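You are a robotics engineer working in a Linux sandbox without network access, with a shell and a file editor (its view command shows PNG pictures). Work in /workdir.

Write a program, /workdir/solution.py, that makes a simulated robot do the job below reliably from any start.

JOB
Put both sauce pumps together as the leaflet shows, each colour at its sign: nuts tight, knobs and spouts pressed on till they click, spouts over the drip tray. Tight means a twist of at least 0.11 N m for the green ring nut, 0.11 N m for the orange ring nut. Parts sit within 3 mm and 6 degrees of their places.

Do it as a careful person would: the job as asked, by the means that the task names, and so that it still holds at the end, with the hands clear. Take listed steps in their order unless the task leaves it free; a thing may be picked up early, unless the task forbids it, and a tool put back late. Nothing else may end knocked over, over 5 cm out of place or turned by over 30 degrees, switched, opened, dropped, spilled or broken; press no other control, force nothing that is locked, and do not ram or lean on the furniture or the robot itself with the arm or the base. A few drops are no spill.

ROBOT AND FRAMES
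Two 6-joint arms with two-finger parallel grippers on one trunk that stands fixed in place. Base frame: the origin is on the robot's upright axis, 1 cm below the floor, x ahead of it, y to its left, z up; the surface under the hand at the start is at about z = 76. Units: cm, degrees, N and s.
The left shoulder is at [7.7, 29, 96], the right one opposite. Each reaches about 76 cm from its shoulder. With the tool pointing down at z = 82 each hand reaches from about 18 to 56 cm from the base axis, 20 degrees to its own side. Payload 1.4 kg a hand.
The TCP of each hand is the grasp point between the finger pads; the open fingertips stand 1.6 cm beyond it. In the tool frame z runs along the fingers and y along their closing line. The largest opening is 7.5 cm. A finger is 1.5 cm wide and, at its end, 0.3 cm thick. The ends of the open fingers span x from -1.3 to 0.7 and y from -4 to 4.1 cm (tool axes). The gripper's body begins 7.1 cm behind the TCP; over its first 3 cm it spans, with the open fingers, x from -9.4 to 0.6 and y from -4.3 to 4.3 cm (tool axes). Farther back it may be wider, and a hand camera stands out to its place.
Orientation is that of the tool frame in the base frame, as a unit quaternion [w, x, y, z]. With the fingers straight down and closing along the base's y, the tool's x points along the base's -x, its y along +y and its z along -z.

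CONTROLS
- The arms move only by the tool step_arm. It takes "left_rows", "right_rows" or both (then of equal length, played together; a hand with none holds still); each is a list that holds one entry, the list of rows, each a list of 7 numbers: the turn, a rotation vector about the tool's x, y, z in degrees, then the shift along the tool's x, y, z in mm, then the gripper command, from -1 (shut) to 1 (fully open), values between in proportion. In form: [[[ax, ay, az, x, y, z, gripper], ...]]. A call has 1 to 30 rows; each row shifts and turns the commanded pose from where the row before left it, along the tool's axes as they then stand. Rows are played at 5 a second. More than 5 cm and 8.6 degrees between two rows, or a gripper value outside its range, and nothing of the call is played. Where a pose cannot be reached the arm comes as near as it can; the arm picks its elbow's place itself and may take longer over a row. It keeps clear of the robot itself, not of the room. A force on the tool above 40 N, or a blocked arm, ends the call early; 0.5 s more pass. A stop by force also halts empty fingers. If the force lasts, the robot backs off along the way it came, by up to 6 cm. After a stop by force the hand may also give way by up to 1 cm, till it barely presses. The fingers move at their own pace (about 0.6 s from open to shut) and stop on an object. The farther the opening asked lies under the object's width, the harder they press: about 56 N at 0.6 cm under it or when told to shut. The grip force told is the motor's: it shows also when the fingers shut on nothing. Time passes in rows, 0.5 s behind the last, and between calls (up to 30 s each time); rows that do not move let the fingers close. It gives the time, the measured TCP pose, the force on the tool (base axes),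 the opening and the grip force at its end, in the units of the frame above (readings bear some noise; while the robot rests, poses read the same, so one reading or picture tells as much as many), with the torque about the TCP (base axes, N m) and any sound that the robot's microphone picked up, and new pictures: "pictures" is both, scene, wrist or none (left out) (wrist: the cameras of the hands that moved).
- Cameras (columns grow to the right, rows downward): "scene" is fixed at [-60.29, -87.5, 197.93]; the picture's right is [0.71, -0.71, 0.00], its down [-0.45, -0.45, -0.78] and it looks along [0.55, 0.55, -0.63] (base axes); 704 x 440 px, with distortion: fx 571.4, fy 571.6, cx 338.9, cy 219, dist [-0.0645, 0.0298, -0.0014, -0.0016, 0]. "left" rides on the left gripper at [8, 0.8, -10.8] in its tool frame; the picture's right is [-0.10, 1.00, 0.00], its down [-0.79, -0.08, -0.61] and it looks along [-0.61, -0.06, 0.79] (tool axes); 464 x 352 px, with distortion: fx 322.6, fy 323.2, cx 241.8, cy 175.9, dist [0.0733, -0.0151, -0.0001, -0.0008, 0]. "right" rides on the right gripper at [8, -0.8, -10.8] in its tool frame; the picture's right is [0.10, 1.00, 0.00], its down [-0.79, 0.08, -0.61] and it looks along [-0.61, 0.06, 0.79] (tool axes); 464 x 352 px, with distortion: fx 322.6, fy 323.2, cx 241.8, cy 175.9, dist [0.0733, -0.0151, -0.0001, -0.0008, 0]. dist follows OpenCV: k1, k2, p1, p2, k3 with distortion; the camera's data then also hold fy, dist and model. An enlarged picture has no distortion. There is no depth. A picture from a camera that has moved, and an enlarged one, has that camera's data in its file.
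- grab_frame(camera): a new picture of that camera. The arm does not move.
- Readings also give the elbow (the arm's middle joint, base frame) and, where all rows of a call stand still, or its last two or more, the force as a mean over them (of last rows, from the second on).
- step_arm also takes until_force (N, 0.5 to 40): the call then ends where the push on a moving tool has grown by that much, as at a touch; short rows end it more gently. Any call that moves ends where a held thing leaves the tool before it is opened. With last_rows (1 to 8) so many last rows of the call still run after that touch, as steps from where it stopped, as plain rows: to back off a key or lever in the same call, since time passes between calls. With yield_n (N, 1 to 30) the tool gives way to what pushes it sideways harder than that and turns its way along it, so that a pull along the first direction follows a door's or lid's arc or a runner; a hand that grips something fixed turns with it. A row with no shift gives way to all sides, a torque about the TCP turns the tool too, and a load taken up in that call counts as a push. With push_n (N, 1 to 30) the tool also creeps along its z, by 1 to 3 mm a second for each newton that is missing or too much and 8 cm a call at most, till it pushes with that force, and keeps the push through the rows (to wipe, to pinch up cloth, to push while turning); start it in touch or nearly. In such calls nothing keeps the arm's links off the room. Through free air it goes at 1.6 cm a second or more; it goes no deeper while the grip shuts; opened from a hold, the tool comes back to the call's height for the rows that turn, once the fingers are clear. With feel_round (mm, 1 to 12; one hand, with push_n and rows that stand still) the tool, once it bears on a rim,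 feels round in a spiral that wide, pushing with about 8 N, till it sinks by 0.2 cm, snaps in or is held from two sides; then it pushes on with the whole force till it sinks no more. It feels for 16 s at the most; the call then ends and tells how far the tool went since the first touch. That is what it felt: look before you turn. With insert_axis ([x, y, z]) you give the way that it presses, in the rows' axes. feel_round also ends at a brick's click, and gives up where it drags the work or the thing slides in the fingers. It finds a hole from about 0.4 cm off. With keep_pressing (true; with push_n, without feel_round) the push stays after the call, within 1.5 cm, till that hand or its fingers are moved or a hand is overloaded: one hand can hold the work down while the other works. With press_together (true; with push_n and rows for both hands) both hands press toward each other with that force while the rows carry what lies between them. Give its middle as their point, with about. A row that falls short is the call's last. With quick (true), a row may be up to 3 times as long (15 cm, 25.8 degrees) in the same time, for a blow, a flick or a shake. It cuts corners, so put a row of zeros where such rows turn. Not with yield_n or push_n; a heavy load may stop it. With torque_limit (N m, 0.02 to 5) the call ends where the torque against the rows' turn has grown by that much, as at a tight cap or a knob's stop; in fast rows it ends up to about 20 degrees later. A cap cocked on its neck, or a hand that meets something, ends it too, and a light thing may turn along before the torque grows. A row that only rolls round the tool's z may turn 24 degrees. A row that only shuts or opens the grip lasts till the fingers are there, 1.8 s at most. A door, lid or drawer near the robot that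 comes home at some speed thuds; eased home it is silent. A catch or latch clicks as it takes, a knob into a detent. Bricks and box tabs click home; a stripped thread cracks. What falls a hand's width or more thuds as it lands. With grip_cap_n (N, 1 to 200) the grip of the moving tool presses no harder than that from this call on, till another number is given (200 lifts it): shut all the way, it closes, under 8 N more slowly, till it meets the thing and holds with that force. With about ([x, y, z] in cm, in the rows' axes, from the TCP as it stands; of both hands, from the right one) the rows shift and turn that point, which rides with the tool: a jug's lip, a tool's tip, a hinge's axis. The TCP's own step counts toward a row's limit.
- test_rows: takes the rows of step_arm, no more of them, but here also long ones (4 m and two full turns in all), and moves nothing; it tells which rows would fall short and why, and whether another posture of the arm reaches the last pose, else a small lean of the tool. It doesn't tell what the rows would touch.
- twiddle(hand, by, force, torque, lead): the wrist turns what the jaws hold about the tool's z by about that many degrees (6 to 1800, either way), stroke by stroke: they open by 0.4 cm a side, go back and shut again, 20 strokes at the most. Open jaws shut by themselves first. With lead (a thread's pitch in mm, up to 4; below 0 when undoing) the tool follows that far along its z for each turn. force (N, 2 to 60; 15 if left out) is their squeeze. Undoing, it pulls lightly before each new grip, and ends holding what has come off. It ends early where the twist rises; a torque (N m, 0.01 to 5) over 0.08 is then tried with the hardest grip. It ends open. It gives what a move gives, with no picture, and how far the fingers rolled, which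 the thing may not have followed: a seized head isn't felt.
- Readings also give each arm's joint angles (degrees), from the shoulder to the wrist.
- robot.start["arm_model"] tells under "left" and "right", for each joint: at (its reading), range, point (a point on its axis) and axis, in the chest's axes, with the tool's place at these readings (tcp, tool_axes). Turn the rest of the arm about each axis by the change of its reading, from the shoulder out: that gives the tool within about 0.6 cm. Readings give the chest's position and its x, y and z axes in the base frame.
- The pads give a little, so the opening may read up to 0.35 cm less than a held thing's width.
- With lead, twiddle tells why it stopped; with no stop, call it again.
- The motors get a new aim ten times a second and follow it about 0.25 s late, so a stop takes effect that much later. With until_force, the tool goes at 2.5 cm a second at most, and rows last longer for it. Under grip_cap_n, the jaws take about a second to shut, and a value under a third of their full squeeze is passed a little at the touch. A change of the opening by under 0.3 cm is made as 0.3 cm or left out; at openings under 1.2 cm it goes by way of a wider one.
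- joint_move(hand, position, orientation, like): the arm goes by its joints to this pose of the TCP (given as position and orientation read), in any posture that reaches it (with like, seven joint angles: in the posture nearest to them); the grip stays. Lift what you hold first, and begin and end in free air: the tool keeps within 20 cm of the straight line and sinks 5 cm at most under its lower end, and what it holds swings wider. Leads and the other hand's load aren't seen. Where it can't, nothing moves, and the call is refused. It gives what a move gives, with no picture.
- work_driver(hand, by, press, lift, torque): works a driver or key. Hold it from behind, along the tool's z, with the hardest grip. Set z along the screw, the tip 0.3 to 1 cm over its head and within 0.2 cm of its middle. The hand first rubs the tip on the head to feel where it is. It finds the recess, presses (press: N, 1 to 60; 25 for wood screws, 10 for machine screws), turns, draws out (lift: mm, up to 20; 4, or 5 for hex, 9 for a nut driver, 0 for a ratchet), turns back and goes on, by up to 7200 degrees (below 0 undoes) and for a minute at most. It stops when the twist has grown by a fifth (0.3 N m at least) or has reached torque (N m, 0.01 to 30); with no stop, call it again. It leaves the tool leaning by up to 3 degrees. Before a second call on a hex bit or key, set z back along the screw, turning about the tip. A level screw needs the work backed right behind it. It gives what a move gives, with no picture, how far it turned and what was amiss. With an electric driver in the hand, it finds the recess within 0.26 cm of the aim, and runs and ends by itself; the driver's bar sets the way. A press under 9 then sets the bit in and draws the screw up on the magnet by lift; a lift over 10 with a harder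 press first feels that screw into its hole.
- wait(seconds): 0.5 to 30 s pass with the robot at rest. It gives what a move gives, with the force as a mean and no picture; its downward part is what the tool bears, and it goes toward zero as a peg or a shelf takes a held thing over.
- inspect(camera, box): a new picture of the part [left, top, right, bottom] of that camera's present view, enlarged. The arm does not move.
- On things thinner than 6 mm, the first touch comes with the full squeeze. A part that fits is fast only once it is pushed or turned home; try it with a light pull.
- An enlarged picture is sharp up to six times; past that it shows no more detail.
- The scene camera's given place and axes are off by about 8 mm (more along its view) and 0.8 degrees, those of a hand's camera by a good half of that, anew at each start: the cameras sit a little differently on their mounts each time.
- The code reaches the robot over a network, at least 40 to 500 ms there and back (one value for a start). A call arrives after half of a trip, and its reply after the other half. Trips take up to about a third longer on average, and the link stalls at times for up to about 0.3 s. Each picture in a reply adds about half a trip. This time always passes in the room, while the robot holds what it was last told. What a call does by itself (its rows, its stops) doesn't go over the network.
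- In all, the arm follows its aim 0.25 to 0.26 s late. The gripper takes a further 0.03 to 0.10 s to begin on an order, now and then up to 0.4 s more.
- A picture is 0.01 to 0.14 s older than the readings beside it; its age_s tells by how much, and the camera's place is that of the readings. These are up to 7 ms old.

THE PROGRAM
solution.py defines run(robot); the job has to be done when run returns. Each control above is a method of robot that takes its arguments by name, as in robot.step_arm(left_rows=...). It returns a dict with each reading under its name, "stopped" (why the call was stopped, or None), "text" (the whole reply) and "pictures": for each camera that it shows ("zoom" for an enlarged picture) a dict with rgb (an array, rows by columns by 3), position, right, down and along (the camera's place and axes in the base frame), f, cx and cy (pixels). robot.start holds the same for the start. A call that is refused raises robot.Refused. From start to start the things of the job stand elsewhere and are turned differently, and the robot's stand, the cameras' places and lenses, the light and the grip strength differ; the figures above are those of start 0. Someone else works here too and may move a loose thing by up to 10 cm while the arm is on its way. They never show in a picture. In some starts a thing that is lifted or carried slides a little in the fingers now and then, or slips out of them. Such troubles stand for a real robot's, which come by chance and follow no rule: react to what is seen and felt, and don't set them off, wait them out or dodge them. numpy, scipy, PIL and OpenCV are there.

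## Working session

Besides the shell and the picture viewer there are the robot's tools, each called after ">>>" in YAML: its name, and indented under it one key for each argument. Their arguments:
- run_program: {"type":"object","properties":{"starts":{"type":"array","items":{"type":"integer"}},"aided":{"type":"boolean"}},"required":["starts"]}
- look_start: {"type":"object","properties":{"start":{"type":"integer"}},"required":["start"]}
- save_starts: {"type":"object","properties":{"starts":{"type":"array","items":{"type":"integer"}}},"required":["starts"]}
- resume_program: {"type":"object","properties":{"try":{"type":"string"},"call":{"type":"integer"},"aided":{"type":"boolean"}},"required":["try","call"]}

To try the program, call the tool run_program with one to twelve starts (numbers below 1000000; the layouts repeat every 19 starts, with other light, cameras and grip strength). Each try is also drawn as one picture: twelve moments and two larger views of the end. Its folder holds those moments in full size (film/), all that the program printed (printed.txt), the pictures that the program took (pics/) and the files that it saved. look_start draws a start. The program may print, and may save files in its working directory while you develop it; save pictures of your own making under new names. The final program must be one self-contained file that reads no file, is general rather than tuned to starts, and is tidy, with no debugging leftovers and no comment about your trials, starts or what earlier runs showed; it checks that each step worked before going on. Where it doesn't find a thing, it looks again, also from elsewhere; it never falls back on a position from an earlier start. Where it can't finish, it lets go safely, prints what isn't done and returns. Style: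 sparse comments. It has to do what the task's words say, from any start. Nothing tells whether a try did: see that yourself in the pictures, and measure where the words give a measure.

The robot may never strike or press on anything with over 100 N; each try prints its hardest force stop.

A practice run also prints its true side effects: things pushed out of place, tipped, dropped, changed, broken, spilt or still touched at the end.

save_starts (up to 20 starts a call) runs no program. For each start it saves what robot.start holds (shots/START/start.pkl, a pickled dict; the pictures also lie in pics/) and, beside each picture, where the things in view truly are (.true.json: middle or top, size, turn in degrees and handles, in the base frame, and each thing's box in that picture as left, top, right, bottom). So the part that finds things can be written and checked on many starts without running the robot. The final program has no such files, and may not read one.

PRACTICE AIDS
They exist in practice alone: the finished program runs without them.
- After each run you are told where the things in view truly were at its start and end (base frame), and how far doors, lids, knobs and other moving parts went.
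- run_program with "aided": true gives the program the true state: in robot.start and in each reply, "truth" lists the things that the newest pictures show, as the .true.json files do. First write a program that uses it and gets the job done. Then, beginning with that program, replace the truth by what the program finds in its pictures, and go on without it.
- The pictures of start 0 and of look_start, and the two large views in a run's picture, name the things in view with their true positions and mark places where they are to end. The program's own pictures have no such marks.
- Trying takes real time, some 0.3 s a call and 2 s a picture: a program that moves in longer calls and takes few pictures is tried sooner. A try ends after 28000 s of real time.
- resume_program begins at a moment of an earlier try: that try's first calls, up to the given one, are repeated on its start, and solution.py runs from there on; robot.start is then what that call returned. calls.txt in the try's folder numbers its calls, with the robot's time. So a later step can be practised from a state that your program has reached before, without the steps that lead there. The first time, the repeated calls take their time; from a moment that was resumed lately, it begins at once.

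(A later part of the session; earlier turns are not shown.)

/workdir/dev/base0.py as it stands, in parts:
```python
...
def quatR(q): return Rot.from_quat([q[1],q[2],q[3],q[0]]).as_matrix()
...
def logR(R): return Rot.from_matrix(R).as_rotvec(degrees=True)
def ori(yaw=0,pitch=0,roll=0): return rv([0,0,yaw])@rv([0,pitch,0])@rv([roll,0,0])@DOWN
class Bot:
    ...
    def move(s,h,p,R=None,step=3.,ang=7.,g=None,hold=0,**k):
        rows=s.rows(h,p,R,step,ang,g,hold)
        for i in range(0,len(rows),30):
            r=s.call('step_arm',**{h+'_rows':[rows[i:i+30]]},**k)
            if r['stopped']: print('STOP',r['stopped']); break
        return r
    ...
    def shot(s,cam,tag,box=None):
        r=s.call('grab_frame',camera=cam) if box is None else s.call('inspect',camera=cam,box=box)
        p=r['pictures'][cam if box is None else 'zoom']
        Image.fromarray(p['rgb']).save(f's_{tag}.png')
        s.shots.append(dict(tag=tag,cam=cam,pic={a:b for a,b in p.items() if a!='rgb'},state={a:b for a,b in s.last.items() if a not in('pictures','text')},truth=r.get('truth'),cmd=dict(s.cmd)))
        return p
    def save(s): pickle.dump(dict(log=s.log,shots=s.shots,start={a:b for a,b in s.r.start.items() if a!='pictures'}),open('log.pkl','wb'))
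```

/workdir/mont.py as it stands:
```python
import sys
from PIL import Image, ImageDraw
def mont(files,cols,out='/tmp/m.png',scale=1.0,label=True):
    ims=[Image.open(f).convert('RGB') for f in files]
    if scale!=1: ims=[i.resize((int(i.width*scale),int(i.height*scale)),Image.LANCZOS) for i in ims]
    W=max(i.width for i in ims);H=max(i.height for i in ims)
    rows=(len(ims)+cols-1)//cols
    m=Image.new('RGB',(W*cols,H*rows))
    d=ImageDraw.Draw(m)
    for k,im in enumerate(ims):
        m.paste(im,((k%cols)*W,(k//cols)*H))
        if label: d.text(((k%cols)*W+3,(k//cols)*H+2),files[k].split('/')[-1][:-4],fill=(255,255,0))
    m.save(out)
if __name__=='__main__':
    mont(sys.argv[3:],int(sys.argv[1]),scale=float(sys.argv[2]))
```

View /tmp/m2.png

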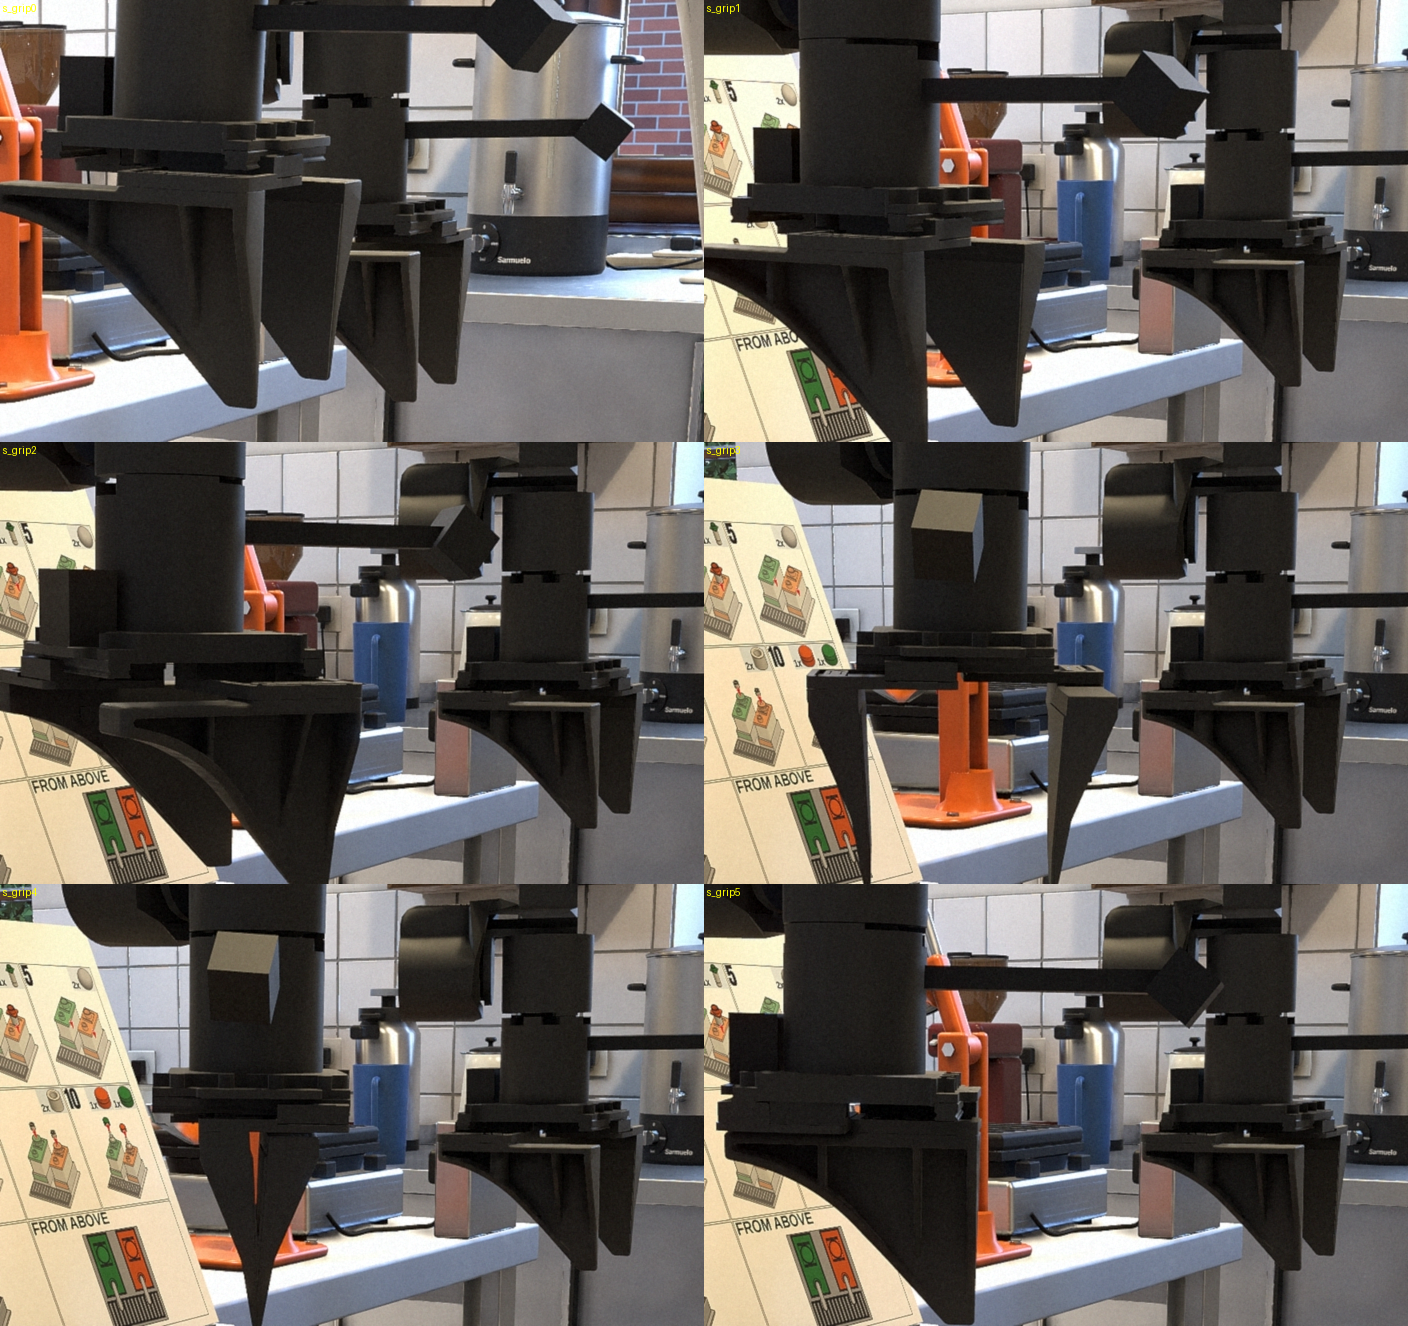

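View /tmp/m.png

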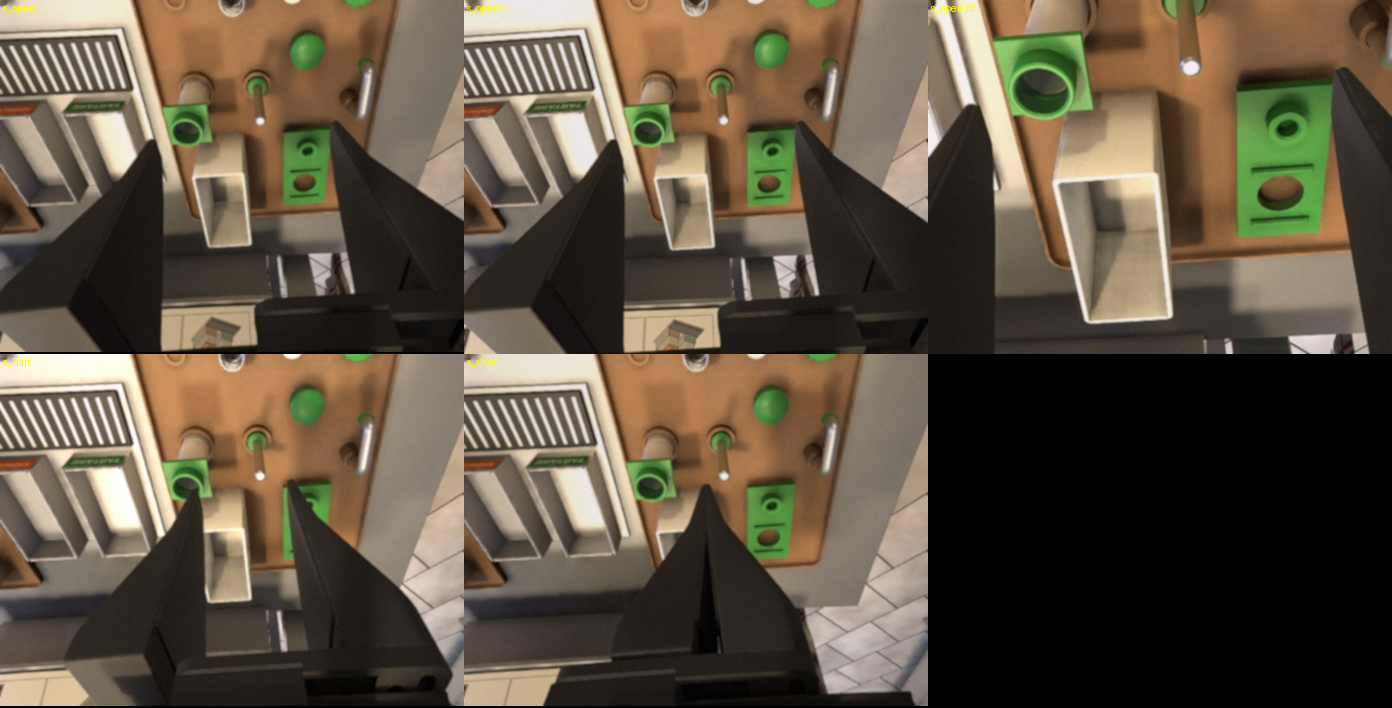

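```bash
cd /workdir && python3 - <<'E'
import pickle, numpy as np
np.set_printoptions(precision=2,suppress=True,linewidth=200)
for s in range(8):
    d=pickle.load(open(f'shots/{s}/start.pkl','rb'))
    print(s,d['chest position'],d['chest axes'][0],d['left_position'],d['right_position'],d['arm_model']['left']['point'][0],d['arm_model']['right']['point'][0])
    from scipy.spatial.transform import Rotation as Rot
    for h in('left','right'):
        p=d['pictures'][h]; q=d[h+'_orientation']; R=Rot.from_quat([*q[1:],q[0]]).as_matrix()
        print('   ',h,p['rgb'].shape,p['f'],p['fy'],p['cx'],p['cy'],p['dist'].tolist(),R.T@(p['position']-d[h+'_position']),R.T@p['along'],R.T@p['right'])
    p=d['pictures']['scene']; print('    scene',p['position'],p['f'])
E
python3 mont.py 4 0.75 shots/*/pics/000_{left,right}.png
```

```text
0 [0.01, -0.0, 95.99] [1.0, 0.0003, 0.0] [31.25, 11.53, 98.39] [29.59, -15.6, 98.34] [6.0, 30.0, -4.09] [6.0, -30.0, -4.09]
    left (352, 464, 3) 322.6 323.2 241.8 175.9 [0.0733, -0.0151, -0.0001, -0.0008, 0.0] [  7.88   0.62 -10.8 ] [-0.61 -0.06  0.79] [-0.1  1.   0. ]
    right (352, 464, 3) 322.6 323.2 241.8 175.9 [0.0733, -0.0151, -0.0001, -0.0008, 0.0] [  8.06  -0.76 -10.77] [-0.61  0.06  0.79] [0.1 1.  0. ]
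    scene [-60.29 -87.5  197.93] 571.4
1 [-0.01, -0.0, 96.01] [1.0, -0.0002, 0.0] [30.74, 12.95, 101.31] [34.14, -19.83, 97.16] [6.0, 30.0, -4.09] [6.0, -30.0, -4.09]
    left (352, 464, 3) 322.6 323.2 241.8 175.9 [0.0733, -0.0151, -0.0001, -0.0008, 0.0] [  7.89   0.59 -10.78] [-0.61 -0.06  0.79] [-0.1  1.   0. ]
    right (352, 464, 3) 322.6 323.2 241.8 175.9 [0.0733, -0.0151, -0.0001, -0.0008, 0.0] [  8.07  -0.79 -10.76] [-0.61  0.06  0.79] [0.1  0.99 0.  ]
    scene [  4.68  84.14 110.44] 562.0
2 [-0.01, 0.0, 96.01] [1.0, 0.0001, 0.0] [26.72, 6.42, 101.26] [31.25, -13.05, 97.65] [6.0, 30.0, -4.09] [6.0, -30.0, -4.09]
    left (352, 464, 3) 322.6 323.2 241.8 175.9 [0.0733, -0.0151, -0.0001, -0.0008, 0.0] [  7.86   0.63 -10.8 ] [-0.61 -0.06  0.79] [-0.1  1.   0. ]
    right (352, 464, 3) 322.6 323.2 241.8 175.9 [0.0733, -0.0151, -0.0001, -0.0008, 0.0] [  8.05  -0.75 -10.78] [-0.61  0.06  0.79] [0.1 1.  0. ]
    scene [ 14.74  54.   160.49] 427.0
3 [-0.01, 0.01, 96.0] [1.0, 0.0, 0.0] [32.33, 30.87, 97.51] [26.84, 0.1, 97.65] [6.0, 30.0, -4.09] [6.0, -30.0, -4.09]
    left (352, 464, 3) 322.6 323.2 241.8 175.9 [0.0733, -0.0151, -0.0001, -0.0008, 0.0] [  7.89   0.61 -10.78] [-0.61 -0.06  0.79] [-0.1  1.  -0. ]
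    right (352, 464, 3) 322.6 323.2 241.8 175.9 [0.0733, -0.0151, -0.0001, -0.0008, 0.0] [  8.04  -0.73 -10.76] [-0.61  0.06  0.79] [ 0.1  1.  -0. ]
    scene [ 19.97 -35.58 164.98] 431.7
4 [-0.0, -0.01, 96.0] [1.0, -0.0004, 0.0] [32.43, 22.73, 96.93] [29.08, -41.55, 96.69] [6.0, 30.0, -4.09] [6.0, -30.0, -4.09]
    left (352, 464, 3) 322.6 323.2 241.8 175.9 [0.0733, -0.0151, -0.0001, -0.0008, 0.0] [  7.87   0.61 -10.8 ] [-0.61 -0.06  0.79] [-0.1  1.   0. ]
    right (352, 464, 3) 322.6 323.2 241.8 175.9 [0.0733, -0.0151, -0.0001, -0.0008, 0.0] [  8.09  -0.75 -10.78] [-0.61  0.06  0.79] [0.1 1.  0. ]
    scene [ -6.87  68.33 138.58] 450.9
5 [0.01, -0.01, 96.0] [1.0, -0.0002, 0.0] [27.98, 44.18, 96.45] [34.82, -18.71, 96.65] [6.0, 30.0, -4.09] [6.0, -30.0, -4.09]
    left (352, 464, 3) 322.6 323.2 241.8 175.9 [0.0733, -0.0151, -0.0001, -0.0008, 0.0] [  7.9    0.57 -10.78] [-0.61 -0.06  0.79] [-0.1  1.   0. ]
    right (352, 464, 3) 322.6 323.2 241.8 175.9 [0.0733, -0.0151, -0.0001, -0.0008, 0.0] [  8.08  -0.75 -10.79] [-0.61  0.06  0.79] [0.1 1.  0. ]
    scene [  7.62 124.08 200.85] 571.4
6 [0.02, 0.0, 96.01] [1.0, 0.0001, 0.0] [29.81, 40.43, 97.42] [34.87, -26.26, 97.69] [6.0, 30.0, -4.09] [6.0, -30.0, -4.09]
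    left (352, 464, 3) 322.6 323.2 241.8 175.9 [0.0733, -0.0151, -0.0001, -0.0008, 0.0] [  7.88   0.6  -10.77] [-0.61 -0.06  0.79] [-0.1  1.  -0. ]
    right (352, 464, 3) 322.6 323.2 241.8 175.9 [0.0733, -0.0151, -0.0001, -0.0008, 0.0] [  8.04  -0.77 -10.79] [-0.61  0.06  0.79] [0.1 1.  0. ]
    scene [-39.53 -60.18 173.93] 571.4
7 [-0.01, 0.01, 95.99] [1.0, 0.0, 0.0] [29.07, 42.14, 96.19] [34.4, -24.79, 98.73] [6.0, 30.0, -4.09] [6.0, -30.0, -4.09]
    left (352, 464, 3) 322.6 323.2 241.8 175.9 [0.0733, -0.0151, -0.0001, -0.0008, 0.0] [  7.85   0.62 -10.8 ] [-0.61 -0.06  0.79] [-0.1  1.  -0. ]
    right (352, 464, 3) 322.6 323.2 241.8 175.9 [0.0733, -0.0151, -0.0001, -0.0008, 0.0] [  8.02  -0.78 -10.77] [-0.61  0.06  0.79] [ 0.1  1.  -0. ]
    scene [  9.36 -68.28 143.93] 452.7
```

View /tmp/m.png

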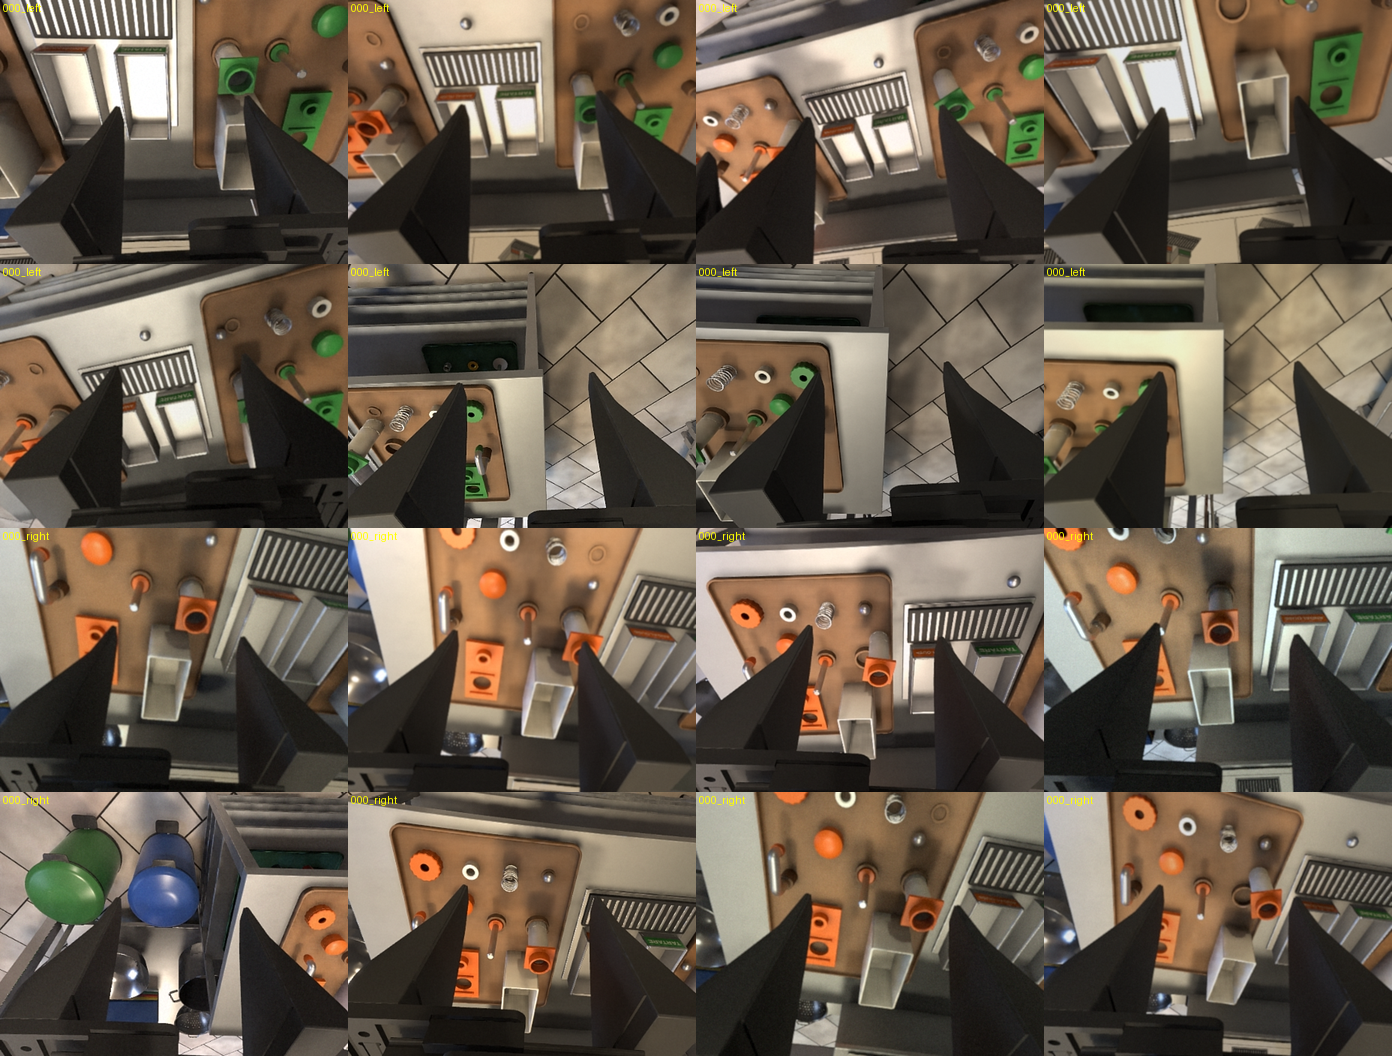

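```bash
cd /workdir && cat > dev/kin0.py <<'E'
def expm(w):
    t=np.linalg.norm(w)
    K=np.array([[0,-w[2],w[1]],[w[2],0,-w[0]],[-w[1],w[0],0]])
    if t<1e-9: return np.eye(3)+K
    return np.eye(3)+np.sin(t)/t*K+(1-np.cos(t))/t**2*K@K
J6=[0,1,3,4,5,6]
class Kin:
    def __init__(s,start,h):
        m=start['arm_model'][h]; c=np.array(start['chest position']); A=np.array(start['chest axes']).T
        s.at=np.array(m['at'])[J6]; s.rng=np.array(m['range'])[J6]
        s.pt=np.array(m['point'])[J6]@A.T+c; ax=np.array(m['axis'])[J6]@A.T; s.ax=ax/np.linalg.norm(ax,axis=1)[:,None]
        s.p=A@m['tcp']+c; U,_,V=np.linalg.svd(A@np.array(m['tool_axes']).T); s.R=U@V
    def fk(s,q,full=False):
        R=np.eye(3);t=np.zeros(3);P=[];X=[]
        for a,p,d in zip(s.ax,s.pt,np.radians(q-s.at)):
            P.append(R@p+t);X.append(R@a)
            E=expm(a*d); t=t+R@(p-E@p); R=R@E
        return (R@s.p+t,R@s.R,np.array(P),np.array(X)) if full else (R@s.p+t,R@s.R)
    def ik(s,p,R,q):
        q=np.array(q,float)
        for i in range(60):
            p0,R0,P,X=s.fk(q,True)
            e=np.r_[p-p0,20*np.radians(logR(R@R0.T))]
            if np.abs(e).max()<1e-4: break
            J=np.c_[np.cross(X,p0-P),20*X].T
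            d=np.degrees(np.linalg.solve(J.T@J+0.01*np.eye(6),J.T@e))
            q=np.clip(q+d*min(1,15/np.abs(d).max()),s.rng[:,0],s.rng[:,1])
        return q,np.abs(e).max()
E
cat dev/base0.py dev/kin0.py > /tmp/k.py; cd /tmp && python3 - <<'E'
from k import *
L=pickle.load(open('/workdir/runs/003_start1/log.pkl','rb'))
K=Kin(L['start'],'left')
for n,k,r in L['log'][::6]:
    if 'left_position' in r:
        q=np.array(r['left_joint angles'])[J6]; p,R=K.fk(q); q2,e=K.ik(np.array(r['left_position']),quatR(r['left_orientation']),q)
        print(p-r['left_position'],logR(R@quatR(r['left_orientation']).T),q2-q)
for q in ([0,0,90,0,90,0],[0,90,13.76,0,90,0]):
    print(K.fk(np.array(q,float),True))
for z in (77,84,88,93,98):
  print('z',z)
  for pitch in (0,10,20,30,40,50):
    ok=[]
    for x in range(12,90):
        q,e=K.ik(np.array([x,30,z]),ori(0,pitch),[0,30,80,60,90,0])
        if e<0.01 and q[2]>13.76+18: ok.append(x-6)
    print('  pitch',pitch,min(ok),max(ok),end=';')
  print()
E
```

```text
[-0.02 -0.01 -0.02] [ 0.09  0.05 -0.02] [-0.07 -0.01 -0.03 -0.02 -0.08 -0.06]
[-0.    0.01  0.  ] [ 0.05 -0.01 -0.02] [-0.01  0.01 -0.02  0.01 -0.05  0.01]
[ 0.01 -0.03  0.02] [ 0.03 -0.12 -0.12] [-0.09  0.06 -0.    0.06 -0.05  0.03]
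[ 0.03 -0.    0.02] [ 0.04 -0.14  0.08] [-0.01  0.05  0.01  0.08 -0.06 -0.1 ]
[0.01 0.01 0.  ] [ 0.03 -0.02  0.1 ] [ 0.02 -0.    0.01  0.01 -0.03 -0.08]
[-0.   -0.01 -0.03] [ 0.04 -0.02 -0.  ] [-0.04  0.02 -0.08  0.08 -0.04 -0.04]
[-0.01  0.    0.03] [ 0.    0.02 -0.  ] [ 0.01 -0.01  0.07 -0.08  0.    0.01]
[-0.01 -0.03  0.01] [ 0.02  0.02 -0.  ] [-0.06 -0.02  0.04 -0.04 -0.02 -0.05]
(array([ 56.53,  29.98, 124.01]), array([[-0.,  0.,  1.],
       [ 0.,  1., -0.],
       [-1.,  0., -0.]]), array([[  6.  ,  30.  ,  91.92],
       [  7.99,  30.  ,  96.01],
       [  8.  ,  29.99, 122.41],
       [ 32.5 ,  29.98, 128.41],
       [ 39.9 ,  30.  , 132.36],
       [ 43.43,  29.98, 128.41]]), array([[ 0.,  0., -1.],
       [ 0.,  1.,  0.],
       [ 0.,  1.,  0.],
       [ 0.,  1., -0.],
       [ 0., -0.,  1.],
       [-1.,  0.,  0.]]))
(array([81.91, 29.98, 86.01]), array([[-0.24,  0.  ,  0.97],
       [ 0.  ,  1.  , -0.  ],
       [-0.97,  0.  , -0.24]]), array([[ 6.  , 30.  , 91.92],
       [ 7.99, 30.  , 96.01],
       [34.39, 29.99, 96.01],
       [59.62, 29.98, 96.01],
       [67.74, 29.99, 98.08],
       [70.23, 29.98, 93.41]]), array([[ 0.  ,  0.  , -1.  ],
       [ 0.  ,  1.  ,  0.  ],
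       [ 0.  ,  1.  , -0.  ],
       [ 0.  ,  1.  , -0.  ],
       [ 0.24, -0.  ,  0.97],
       [-0.97,  0.  ,  0.24]]))
z 77
  pitch 0 6 48;  pitch 10 6 44;  pitch 20 6 40;  pitch 30 6 35;  pitch 40 6 30;  pitch 50 6 25;
z 84
  pitch 0 6 47;  pitch 10 6 43;  pitch 20 6 37;  pitch 30 6 32;  pitch 40 6 26;  pitch 50 6 21;
z 88
  pitch 0 6 45;  pitch 10 6 41;  pitch 20 6 35;  pitch 30 6 28;  pitch 40 6 23;  pitch 50 6 18;
z 93
  pitch 0 6 43;  pitch 10 6 36;  pitch 20 6 29;  pitch 30 6 22;  pitch 40 6 15;  pitch 50 6 9;
z 98
  pitch 0 7 38;  pitch 10 8 29;Traceback (most recent call last):
  File "<stdin>", line 17, in <module>
ValueError: min() iterable argument is empty
```

```bash
cd /workdir && sed -i 's/rv(\[0,pitch,0\])/rv([0,-pitch,0])/' dev/base0.py && cat dev/base0.py dev/kin0.py > /tmp/k.py; cd /tmp && python3 - <<'E'
from k import *
L=pickle.load(open('/workdir/runs/003_start1/log.pkl','rb'))
K=Kin(L['start'],'left')
for z in (77,84,88,93,98):
  print('z',z,end='')
  for pitch in (0,10,20,30,40,50):
    ok=[]
    for x in range(12,90):
        q,e=K.ik(np.array([x,30,z]),ori(0,pitch),[0,30,80,60,90,0])
        if e<0.01 and q[2]>13.76+18: ok.append(x-6)
    print('  p',pitch,min(ok),max(ok),end=';')
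  print()
E
cd /workdir; cat dev/base0.py dev/kin0.py - > solution.py <<'E'
def run(robot):
    b=Bot(robot)
    K={h:Kin(robot.start,h) for h in b.cmd}
    T={}
    for t in robot.start['truth']: T[t['name']+('L' if t['centre'][1]>3.5 else 'R')]=np.array(t['centre'])
    st=T['sauce stationR']; zt=st[2]-2.3
    rng=np.random.default_rng(0)
    n=[0]
    def view(h,tgt,yaw,pitch,hz,tag,zoom=(),el=25):
        R=ori(yaw,pitch); c=np.array([8,0.7 if h=='left' else -0.7,-10.8])
        d=R@np.array([-np.sin(np.radians(el)),0,np.cos(np.radians(el))])
        cz=zt+hz+(R@c)[2]
        cam=tgt-d*(tgt[2]-cz)/d[2]; p=cam-R@c
        q,e=K[h].ik(p,R,[0,30,80,60,90,0])
        if e>0.01 or q[2]<28 or p[0]<20: print('skip',tag,p,q); return
        b.move(h,p,R,hold=2)
        n[0]+=1
        pic=b.shot(h,f'{n[0]:02d}{h[0]}_{tag}',[0,0,464,352])
        for j,(pt,size) in enumerate(zoom):
            v=np.array([pic['right'],pic['down'],pic['along']])@(np.array(pt)-pic['position'])
            u=v[:2]/v[2]*pic['f']+[pic['cx'],pic['cy']]; r=size/2/v[2]*pic['f']
            box=[max(0,u[0]-r*1.32),max(0,u[1]-r),min(464,u[0]+r*1.32),min(352,u[1]+r)]
            b.shot(h,f'{n[0]:02d}{h[0]}_{tag}_z{j}',[int(x) for x in box])
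    b.move('right',[30,-30,100],ori(0,10))
    S=st+[0,0,0]
    for yaw,pitch,hz in [(0,0,22),(-30,10,20),(-60,0,18),(20,10,16),(0,25,17),(-30,35,16),(-60,30,15),(-90,10,18),(-20,0,14)]:
        view('left',S,yaw,pitch,hz,'st')
    C=np.array([44,27,zt+2])
    for yaw,pitch,hz in [(0,0,24),(30,5,24),(-30,5,24),(60,10,22),(-60,10,22),(0,20,24),(90,0,22),(-90,0,22)]:
        view('left',C,yaw,pitch,hz,'tray',el=28)
    P=dict(jar=(T['sauce jarL'],15),lid=(T['green jar lidL'],12),barrel=(T['green pump barrelL'],11),piston=(T['green pistonL'],10),spout=(np.array([43.5,37,zt+3]),9),small=(np.array([36.5,32.5,zt+1]),11),spring=(T['pump springL'],8))
    for k,(pt,size) in P.items():
        for yaw,pitch,hz in [(0,0,14),(-75,25,14),(70,30,14)]:
            view('left',pt,yaw,pitch,hz,k,[(pt,size)])
    b.move('left',[30,30,100],ori(0,10))
    for yaw,pitch,hz in [(0,0,22),(30,10,20),(60,0,18),(-20,10,16),(0,25,17),(30,35,16),(60,30,15),(90,10,18),(20,0,14)]:
        view('right',S,yaw,pitch,hz,'st')
    C=np.array([42,-20,zt+2])
    for yaw,pitch,hz in [(0,0,24),(30,5,24),(-30,5,24),(60,10,22),(-60,10,22),(0,20,24)]:
        view('right',C,yaw,pitch,hz,'tray',el=28)
    b.save()
E
```

```text
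z 77  p 0 6 48;  p 10 9 52;  p 20 13 56;  p 30 18 61;  p 40 23 65;  p 50 27 68;
z 84  p 0 6 47;  p 10 6 51;  p 20 6 55;  p 30 7 59;  p 40 12 64;  p 50 23 68;
z 88  p 0 6 45;  p 10 6 50;  p 20 6 54;  p 30 6 58;  p 40 10 63;  p 50 15 67;
z 93  p 0 6 43;  p 10 6 48;  p 20 6 52;  p 30 6 57;  p 40 7 61;  p 50 12 66;
z 98  p 0 7 38;  p 10 6 45;  p 20 6 49;  p 30 6 54;  p 40 6 59;  p 50 7 64;
```

>>> run_program:
  starts: [1]
  aided: true

```text
start 1: the program ran to its end; ended at 162 s after 110 calls; force stops 0; side effects: none; picture: runs/004_start1/film.png
truly, at the start (base frame, cm): sauce station middle [45.5, 3.3, 77.1], turned -94.0 degrees; sauce jar middle [55.2, 20.5, 79.5], turned -92.0 degrees; green jar lid middle [55.6, 31.0, 76.7], turned -92.0 degrees; green pump barrel middle [43.1, 19.0, 80.1], turned -92.0 degrees; valve ball middle [32.3, 3.0, 75.6], turned -157.0 degrees; pump spring middle [34.3, 24.4, 77.3], turned -92.0 degrees; green piston middle [43.4, 25.8, 79.5], turned -92.0 degrees; portion collar middle [34.6, 29.9, 76.1], turned -92.0 degrees; sauce jar middle [53.8, -14.9, 79.5], turned -94.0 degrees; orange jar lid middle [53.2, -25.4, 76.7], turned -94.0 degrees; orange pump barrel middle [42.0, -12.2, 80.1], turned -94.0 degrees; valve ball middle [36.6, -10.7, 76.1], turned -99.0 degrees; pump spring middle [32.7, -16.6, 77.3], turned -94.0 degrees; orange piston middle [41.6, -19.0, 79.5], turned -94.0 degrees; portion collar middle [32.3, -22.1, 76.1], turned -94.0 degrees; green ring nut middle [34.8, 35.9, 76.1], turned -92.0 degrees
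truly, at the end (base frame, cm): sauce station middle [45.5, 3.3, 77.1], turned -94.0 degrees; sauce jar middle [55.2, 20.5, 79.5], turned -92.0 degrees; green jar lid middle [55.6, 31.0, 76.7], turned -92.0 degrees; green pump barrel middle [43.1, 19.0, 80.1], turned -92.0 degrees; valve ball middle [32.3, 3.0, 75.6], turned -157.0 degrees; pump spring middle [34.3, 24.4, 77.3], turned -92.0 degrees; green piston middle [43.4, 25.8, 79.5], turned -92.0 degrees; portion collar middle [34.6, 29.9, 76.1], turned -92.0 degrees; sauce jar middle [53.8, -14.9, 79.5], turned -94.0 degrees; orange jar lid middle [53.2, -25.4, 76.7], turned -94.0 degrees; orange pump barrel middle [42.0, -12.2, 80.1], turned -94.0 degrees; valve ball middle [36.6, -10.7, 76.1], turned -99.0 degrees; pump spring middle [32.7, -16.6, 77.3], turned -94.0 degrees; orange piston middle [41.6, -19.0, 79.5], turned -94.0 degrees; portion collar middle [32.3, -22.1, 76.1], turned -94.0 degrees; green ring nut middle [34.8, 35.9, 76.1], turned -92.0 degrees
skip st [39.28  2.6  96.8 ] [36.   53.79 27.46 88.   90.   36.02]
skip jar [53.83 19.8  88.8 ] [11.03 68.36 20.   82.59 90.   11.05]
skip jar [52.92 12.18 88.8 ] [ 25.9   77.53   2.    88.   119.82  96.79]
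skip lid [52.92 30.3  88.8 ] [-0.36 67.72 20.   87.82 90.   -0.34]
skip st [39.28  4.   96.8 ] [42.05 64.99  7.21 88.   90.   42.06]
skip st [42.72 -0.12 92.8 ] [ 40.89  70.11   6.27  88.    90.   -19.13]
skip st [39.81  6.12 90.8 ] [45.36 61.65 26.52 87.62 99.08 65.02]
skip st [42.92  3.11 88.8 ] [40.13 74.41  8.2  88.   90.   20.13]
```

```bash
cd /workdir; ls runs/004_start1/s_*.png | xargs -n1 basename | tr '\n' ' '; python3 mont.py 3 1 $(ls runs/004_start1/s_*_z0.png | head -13 | tail -12)
```

```text
s_01l_st.png s_02l_st.png s_03l_st.png s_04l_st.png s_05l_st.png s_06l_st.png s_07l_st.png s_08l_st.png s_09l_tray.png s_10l_tray.png s_11l_tray.png s_12l_tray.png s_13l_tray.png s_14l_tray.png s_15l_tray.png s_16l_tray.png s_17l_jar.png s_17l_jar_z0.png s_18l_lid.png s_18l_lid_z0.png s_19l_lid.png s_19l_lid_z0.png s_20l_barrel.png s_20l_barrel_z0.png s_21l_barrel.png s_21l_barrel_z0.png s_22l_barrel.png s_22l_barrel_z0.png s_23l_piston.png s_23l_piston_z0.png s_24l_piston.png s_24l_piston_z0.png s_25l_piston.png s_25l_piston_z0.png s_26l_spout.png s_26l_spout_z0.png s_27l_spout.png s_27l_spout_z0.png s_28l_spout.png s_28l_spout_z0.png s_29l_small.png s_29l_small_z0.png s_30l_small.png s_30l_small_z0.png s_31l_small.png s_31l_small_z0.png s_32l_spring.png s_32l_spring_z0.png s_33l_spring.png s_33l_spring_z0.png s_34l_spring.png s_34l_spring_z0.png s_35r_st.png s_36r_st.png s_37r_st.png s_38r_st.png s_39r_st.png s_40r_tray.png s_41r_tray.png s_42r_tray.png s_43r_tray.png s_44r_tray.png s_45r_tray.png 
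```

View /tmp/m.png

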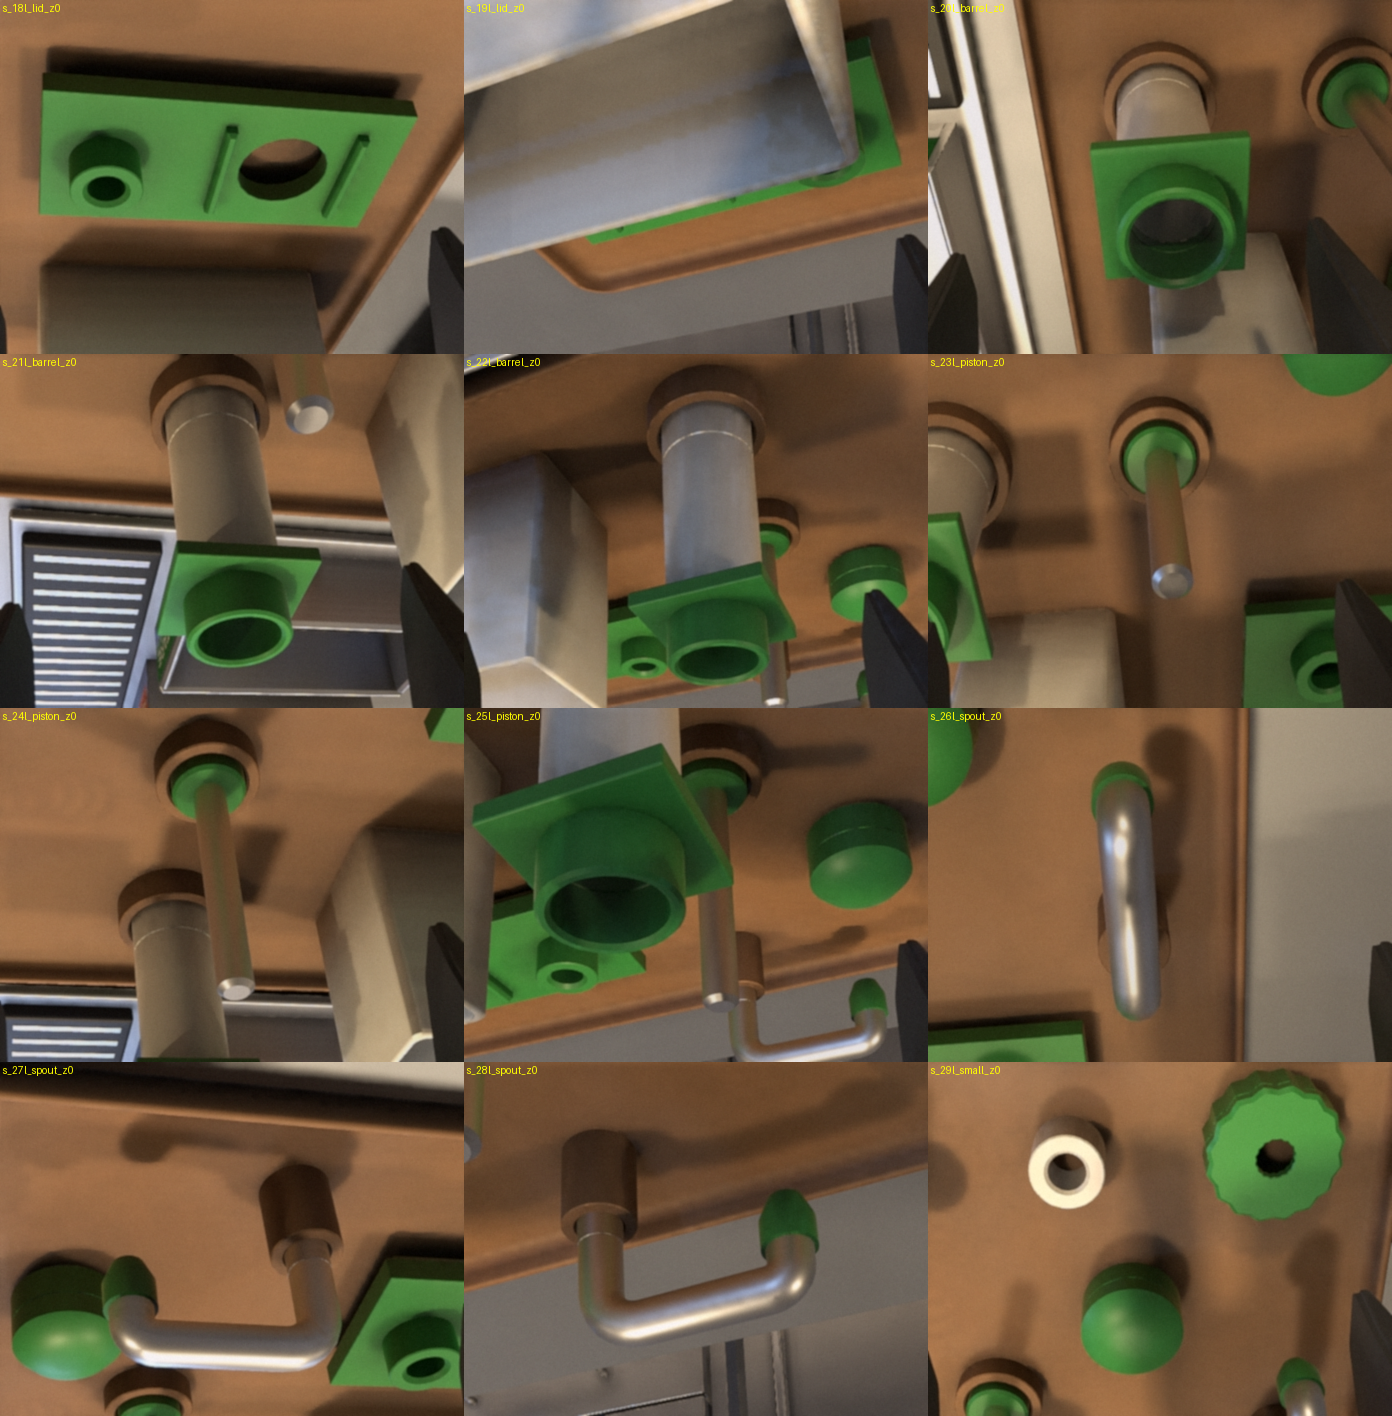

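```bash
cd /workdir && cat > /tmp/bp.py <<'E'
import numpy as np, json
from scipy.optimize import least_squares
from scipy.spatial.transform import Rotation as Rot
np.set_printoptions(precision=2,suppress=True)
C={k:json.load(open(f'/workdir/runs/002_start1/pics/{i+1:03d}_zoom.json')) for i,k in enumerate('abcdefghijk')}
off=dict(g=(0,0),h=(704,0),i=(0,442),j=(704,442),k=(0,884))
c=C['g'];R0=np.array([c['right'],c['down'],c['along']]).T;p0=np.array(c['position'])
def Z(a): return Rot.from_euler('z',a,degrees=True).as_matrix()
def proj(k,X,x):
    R=Rot.from_rotvec(x[3:]).as_matrix()@R0; v=R.T@(X-p0-x[:3]); c=C[k]
    return v[:2]/v[2]*c['f']+[c['cx'],c['cy']]+off[k]
pts=[('g',(613,161),[43.4,25.8,83.8]),('h',(1011,65),[43.1,19.0,85.0]),('i',(421,741),[34.8,35.9,77.0]),('i',(528,658),[34.6,29.9,76.9]),('j',(1346,774),[32.3,3.0,75.6]),('j',(1360,629),[36.6,-10.7,76.1]),('k',(420,1006),[41.6,-19,83.8]),('k',(359,1010),[42,-12.2,85]),
('g',(97,316),np.array([55.6,31,76.7])+Z(-2)@[6.1,2.9,0]),('g',(210,271),np.array([55.6,31,76.7])+Z(-2)@[6.1,-2.9,0]),('g',(337,401),np.array([55.6,31,76.7])+Z(-2)@[-6.1,2.9,0])]
r=least_squares(lambda x:np.r_[np.concatenate([proj(k,np.array(X),x)-u for k,u,X in pts]),x[:3]],np.zeros(6));x=r.x;print(x,r.fun)
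def ray(k,u):
    c=C[k];u=np.array(u)-off[k]-np.array([c['cx'],c['cy']]);return p0+x[:3],Rot.from_rotvec(x[3:]).as_matrix()@R0@[u[0]/c['f'],u[1]/c['f'],1]
def bp(k,u,z,O,yaw):
    o,d=ray(k,u);X=o+d*(O[2]+z-o[2])/d[2];return Z(yaw).T@(X-O)
def ax(k,u,O):
    o,d=ray(k,u);t=((O-o)[:2]@d[:2])/(d[:2]@d[:2]);X=o+t*d-O;return np.array([np.hypot(*X[:2]),X[2]])
S=np.array([45.5,3.3,74.8])
for n,k,u,z in [('pk','j',(1176,575),4.6),('pk','j',(1096,621),4.6),('pk','j',(803,570),4.6),('pk','j',(895,529),4.6),('pk','j',(1053,644),4.6),('pk','j',(959,700),4.6),('pkb','j',(959,804),.6),
 ('dr','j',(972,793),1.3),('dr','j',(1122,826),1.3),('dr','j',(1335,673),1.3),('dr','j',(1199,650),1.3),('drb','j',(1122,847),.6),('pl','j',(1129,860),.6),('pl','j',(1354,691),.6),('plb','j',(1129,872),0),('s','j',(1003,782),1.3),('s','j',(1122,808),1.3),('s','j',(1204,658),1.3),('s','j',(1311,677),1.3),
 ]: print(n,bp(k,u,z,S,-4))
O=S+Z(-4)@[-3.4,7.4,0]
print('sign',ax('j',(966,711),O),ax('j',(966,765),O))
L=np.array([55.6,31,75.3])
for n,k,u,z in [('hole','g',(228,320),1.4),('holeL','g',(183,321),1.4),('holeR','g',(272,318),1.4),('sock','g',(346,321),2.8),('sockL','g',(314,322),2.8),('sockin','g',(329,322),2.8),('rib','g',(141,315),1.7),('rib','g',(218,278),1.7),('rib','g',(224,280),1.7),('rib','g',(228,341),1.7),('rib','g',(302,299),1.7),('rib','g',(309,301),1.7)]: print(n,bp(k,u,z,L,-2))
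print('lidthick',ax('g',(337,420),L+Z(-2)@[-6.1,2.9,0]))
B=np.array([43.1,19,75.3])
for n,u in [('neck',(971,66)),('neck',(1052,66)),('bore',(978,66)),('neckb',(971,99)),('tube',(974,200)),('tube',(1053,200)),('ring',(964,284)),('ring',(1068,284)),('ringin',(971,284))]: print(n,ax('h',u,B))
print('flange',ax('h',(1026,124),B+Z(-2)@[-2,2,0]),ax('h',(1026,136),B+Z(-2)@[-2,2,0]))
P=np.array([43.4,25.8,75.3])
for n,u in [('rod',(892,160)),('rod',(921,160)),('head',(878,350)),('head',(945,350)),('rodb',(898,344)),('ring',(867,356)),('ring',(957,356))]: print(n,ax('h',u,P))
print('tray frame = piston')
for n,k,u,z in [('knob','i',(357,676),0),('spoutring','i',(105,636),2.3),('spoutbase','i',(106,703),0),('ballring','h',(1231,346),0.25),('trayc','i',(497,870),.8),('trayE','i',(0,723),.8),('trayF','i',(700,690),.8),('trayc','h',(1387,322),.8),('trayI','h',(1100,256),.8),('trayB','g',(0,341),.8),('trayB','g',(297,207),.8)]: print(n,bp(k,u,z,P,-2))
K=P+Z(-2)@bp('i',(357,676),0,P,-2)
for n,u in [('k',(304,633)),('k',(411,633)),('k',(357,599))]: print(n,ax('i',u,K))
Q=P+Z(-2)@bp('i',(106,703),0,P,-2)
def pl(k,u):
    o,d=ray(k,u);o=Z(-2).T@(o-Q);d=Z(-2).T@d;return o-d*o[1]/d[1]
for n,u in [('ringtop',(105,636)),('up',(102,580)),('hor',(165,563)),('noz top',(228,617)),('noz tip',(229,655))]: print(n,pl('i',u))
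print('tube r',ax('i',(84,600),Q),ax('i',(122,600),Q),ax('i',(72,640),Q))
E
python3 /tmp/bp.py; python3 mont.py 3 1 runs/004_start1/s_0[1-6]l*.png
```

```text
[-0.2   0.23 -0.44 -0.    0.   -0.  ] [ 0.1   0.33  1.93 -0.55 -0.    0.07 -1.9  -0.05 -1.17  2.02  0.05  1.01
 -0.51 -1.54  1.36 -1.25 -1.35  6.42 -0.64 -2.08  2.47 -4.8  -0.2   0.23
 -0.44]
pk [-3.07 -7.87  4.6 ]
pk [-3.12 -1.45  4.6 ]
pk [ 9.42 -0.85  4.6 ]
pk [ 9.42 -7.31  4.6 ]
pk [-3.05  1.57  4.6 ]
pk [-3.21  8.12  4.6 ]
pkb [-2.85  7.53  0.6 ]
dr [-3.6   7.92  1.3 ]
dr [-9.21  7.73  1.3 ]
dr [-9.11 -9.42  1.3 ]
dr [-3.54 -9.05  1.3 ]
drb [-9.26  7.8   0.6 ]
pl [-9.95  8.59  0.6 ]
pl [-9.78 -9.75  0.6 ]
plb [-9.76  8.23  0.  ]
s [-3.99  6.54  1.3 ]
s [-8.5   6.41  1.3 ]
s [-4.12 -8.32  1.3 ]
s [-8.53 -8.53  1.3 ]
sign [0.31 4.02] [0.3  2.09]
hole [1.9  0.26 1.4 ]
holeL [3.32 1.17 1.4 ]
holeR [ 0.57 -0.7   1.4 ]
sock [-4.2   0.35  2.8 ]
sockL [-3.25  0.99  2.8 ]
sockin [-3.72  0.72  2.8 ]
rib [4.59 2.03 1.7 ]
rib [ 4.61 -1.93  1.7 ]
rib [ 4.26 -1.9   1.7 ]
rib [0.07 2.05 1.7 ]
rib [ 0.32 -2.08  1.7 ]
rib [-0.04 -2.08  1.7 ]
lidthick [0.14 0.5 ]
neck [1.55 9.67]
neck [1.45 9.62]
bore [1.3  9.67]
neckb [1.58 8.38]
tube [1.53 4.35]
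tube [1.45 4.29]
ring [1.96 0.94]
ring [2.01 0.86]
ringin [1.7  0.93]
flange [0.16 8.34] [0.17 7.88]
rod [0.51 8.17]
rod [0.49 8.13]
head [1.18 1.03]
head [1.18 0.91]
rodb [0.47 1.22]
ring [1.58 0.83]
ring [1.61 0.67]
tray frame = piston
knob [-3.24  4.98  0.  ]
spoutring [ 2.63 10.25  2.3 ]
spoutbase [ 2.66 10.35  0.  ]
ballring [-9.06 -7.25  0.25]
trayc [-13.57  13.1    0.8 ]
trayE [ 3.64 13.95  0.8 ]
trayF [-13.98   1.59   0.8 ]
trayc [-13.66 -10.86   0.8 ]
trayI [ -1.43 -10.88   0.8 ]
trayB [21.01 10.59  0.8 ]
trayB [20.86 -5.13  0.8 ]
k [1.66 1.65]
k [1.78 1.46]
k [0.07 2.74]
ringtop [-0.12  0.    2.37]
up [-0.14  0.    4.29]
hor [-2.72  0.    5.49]
noz top [-5.08  0.    4.27]
noz tip [-5.06  0.    3.01]
tube r [0.48 3.63] [0.67 3.5 ] [0.92 2.32]
```

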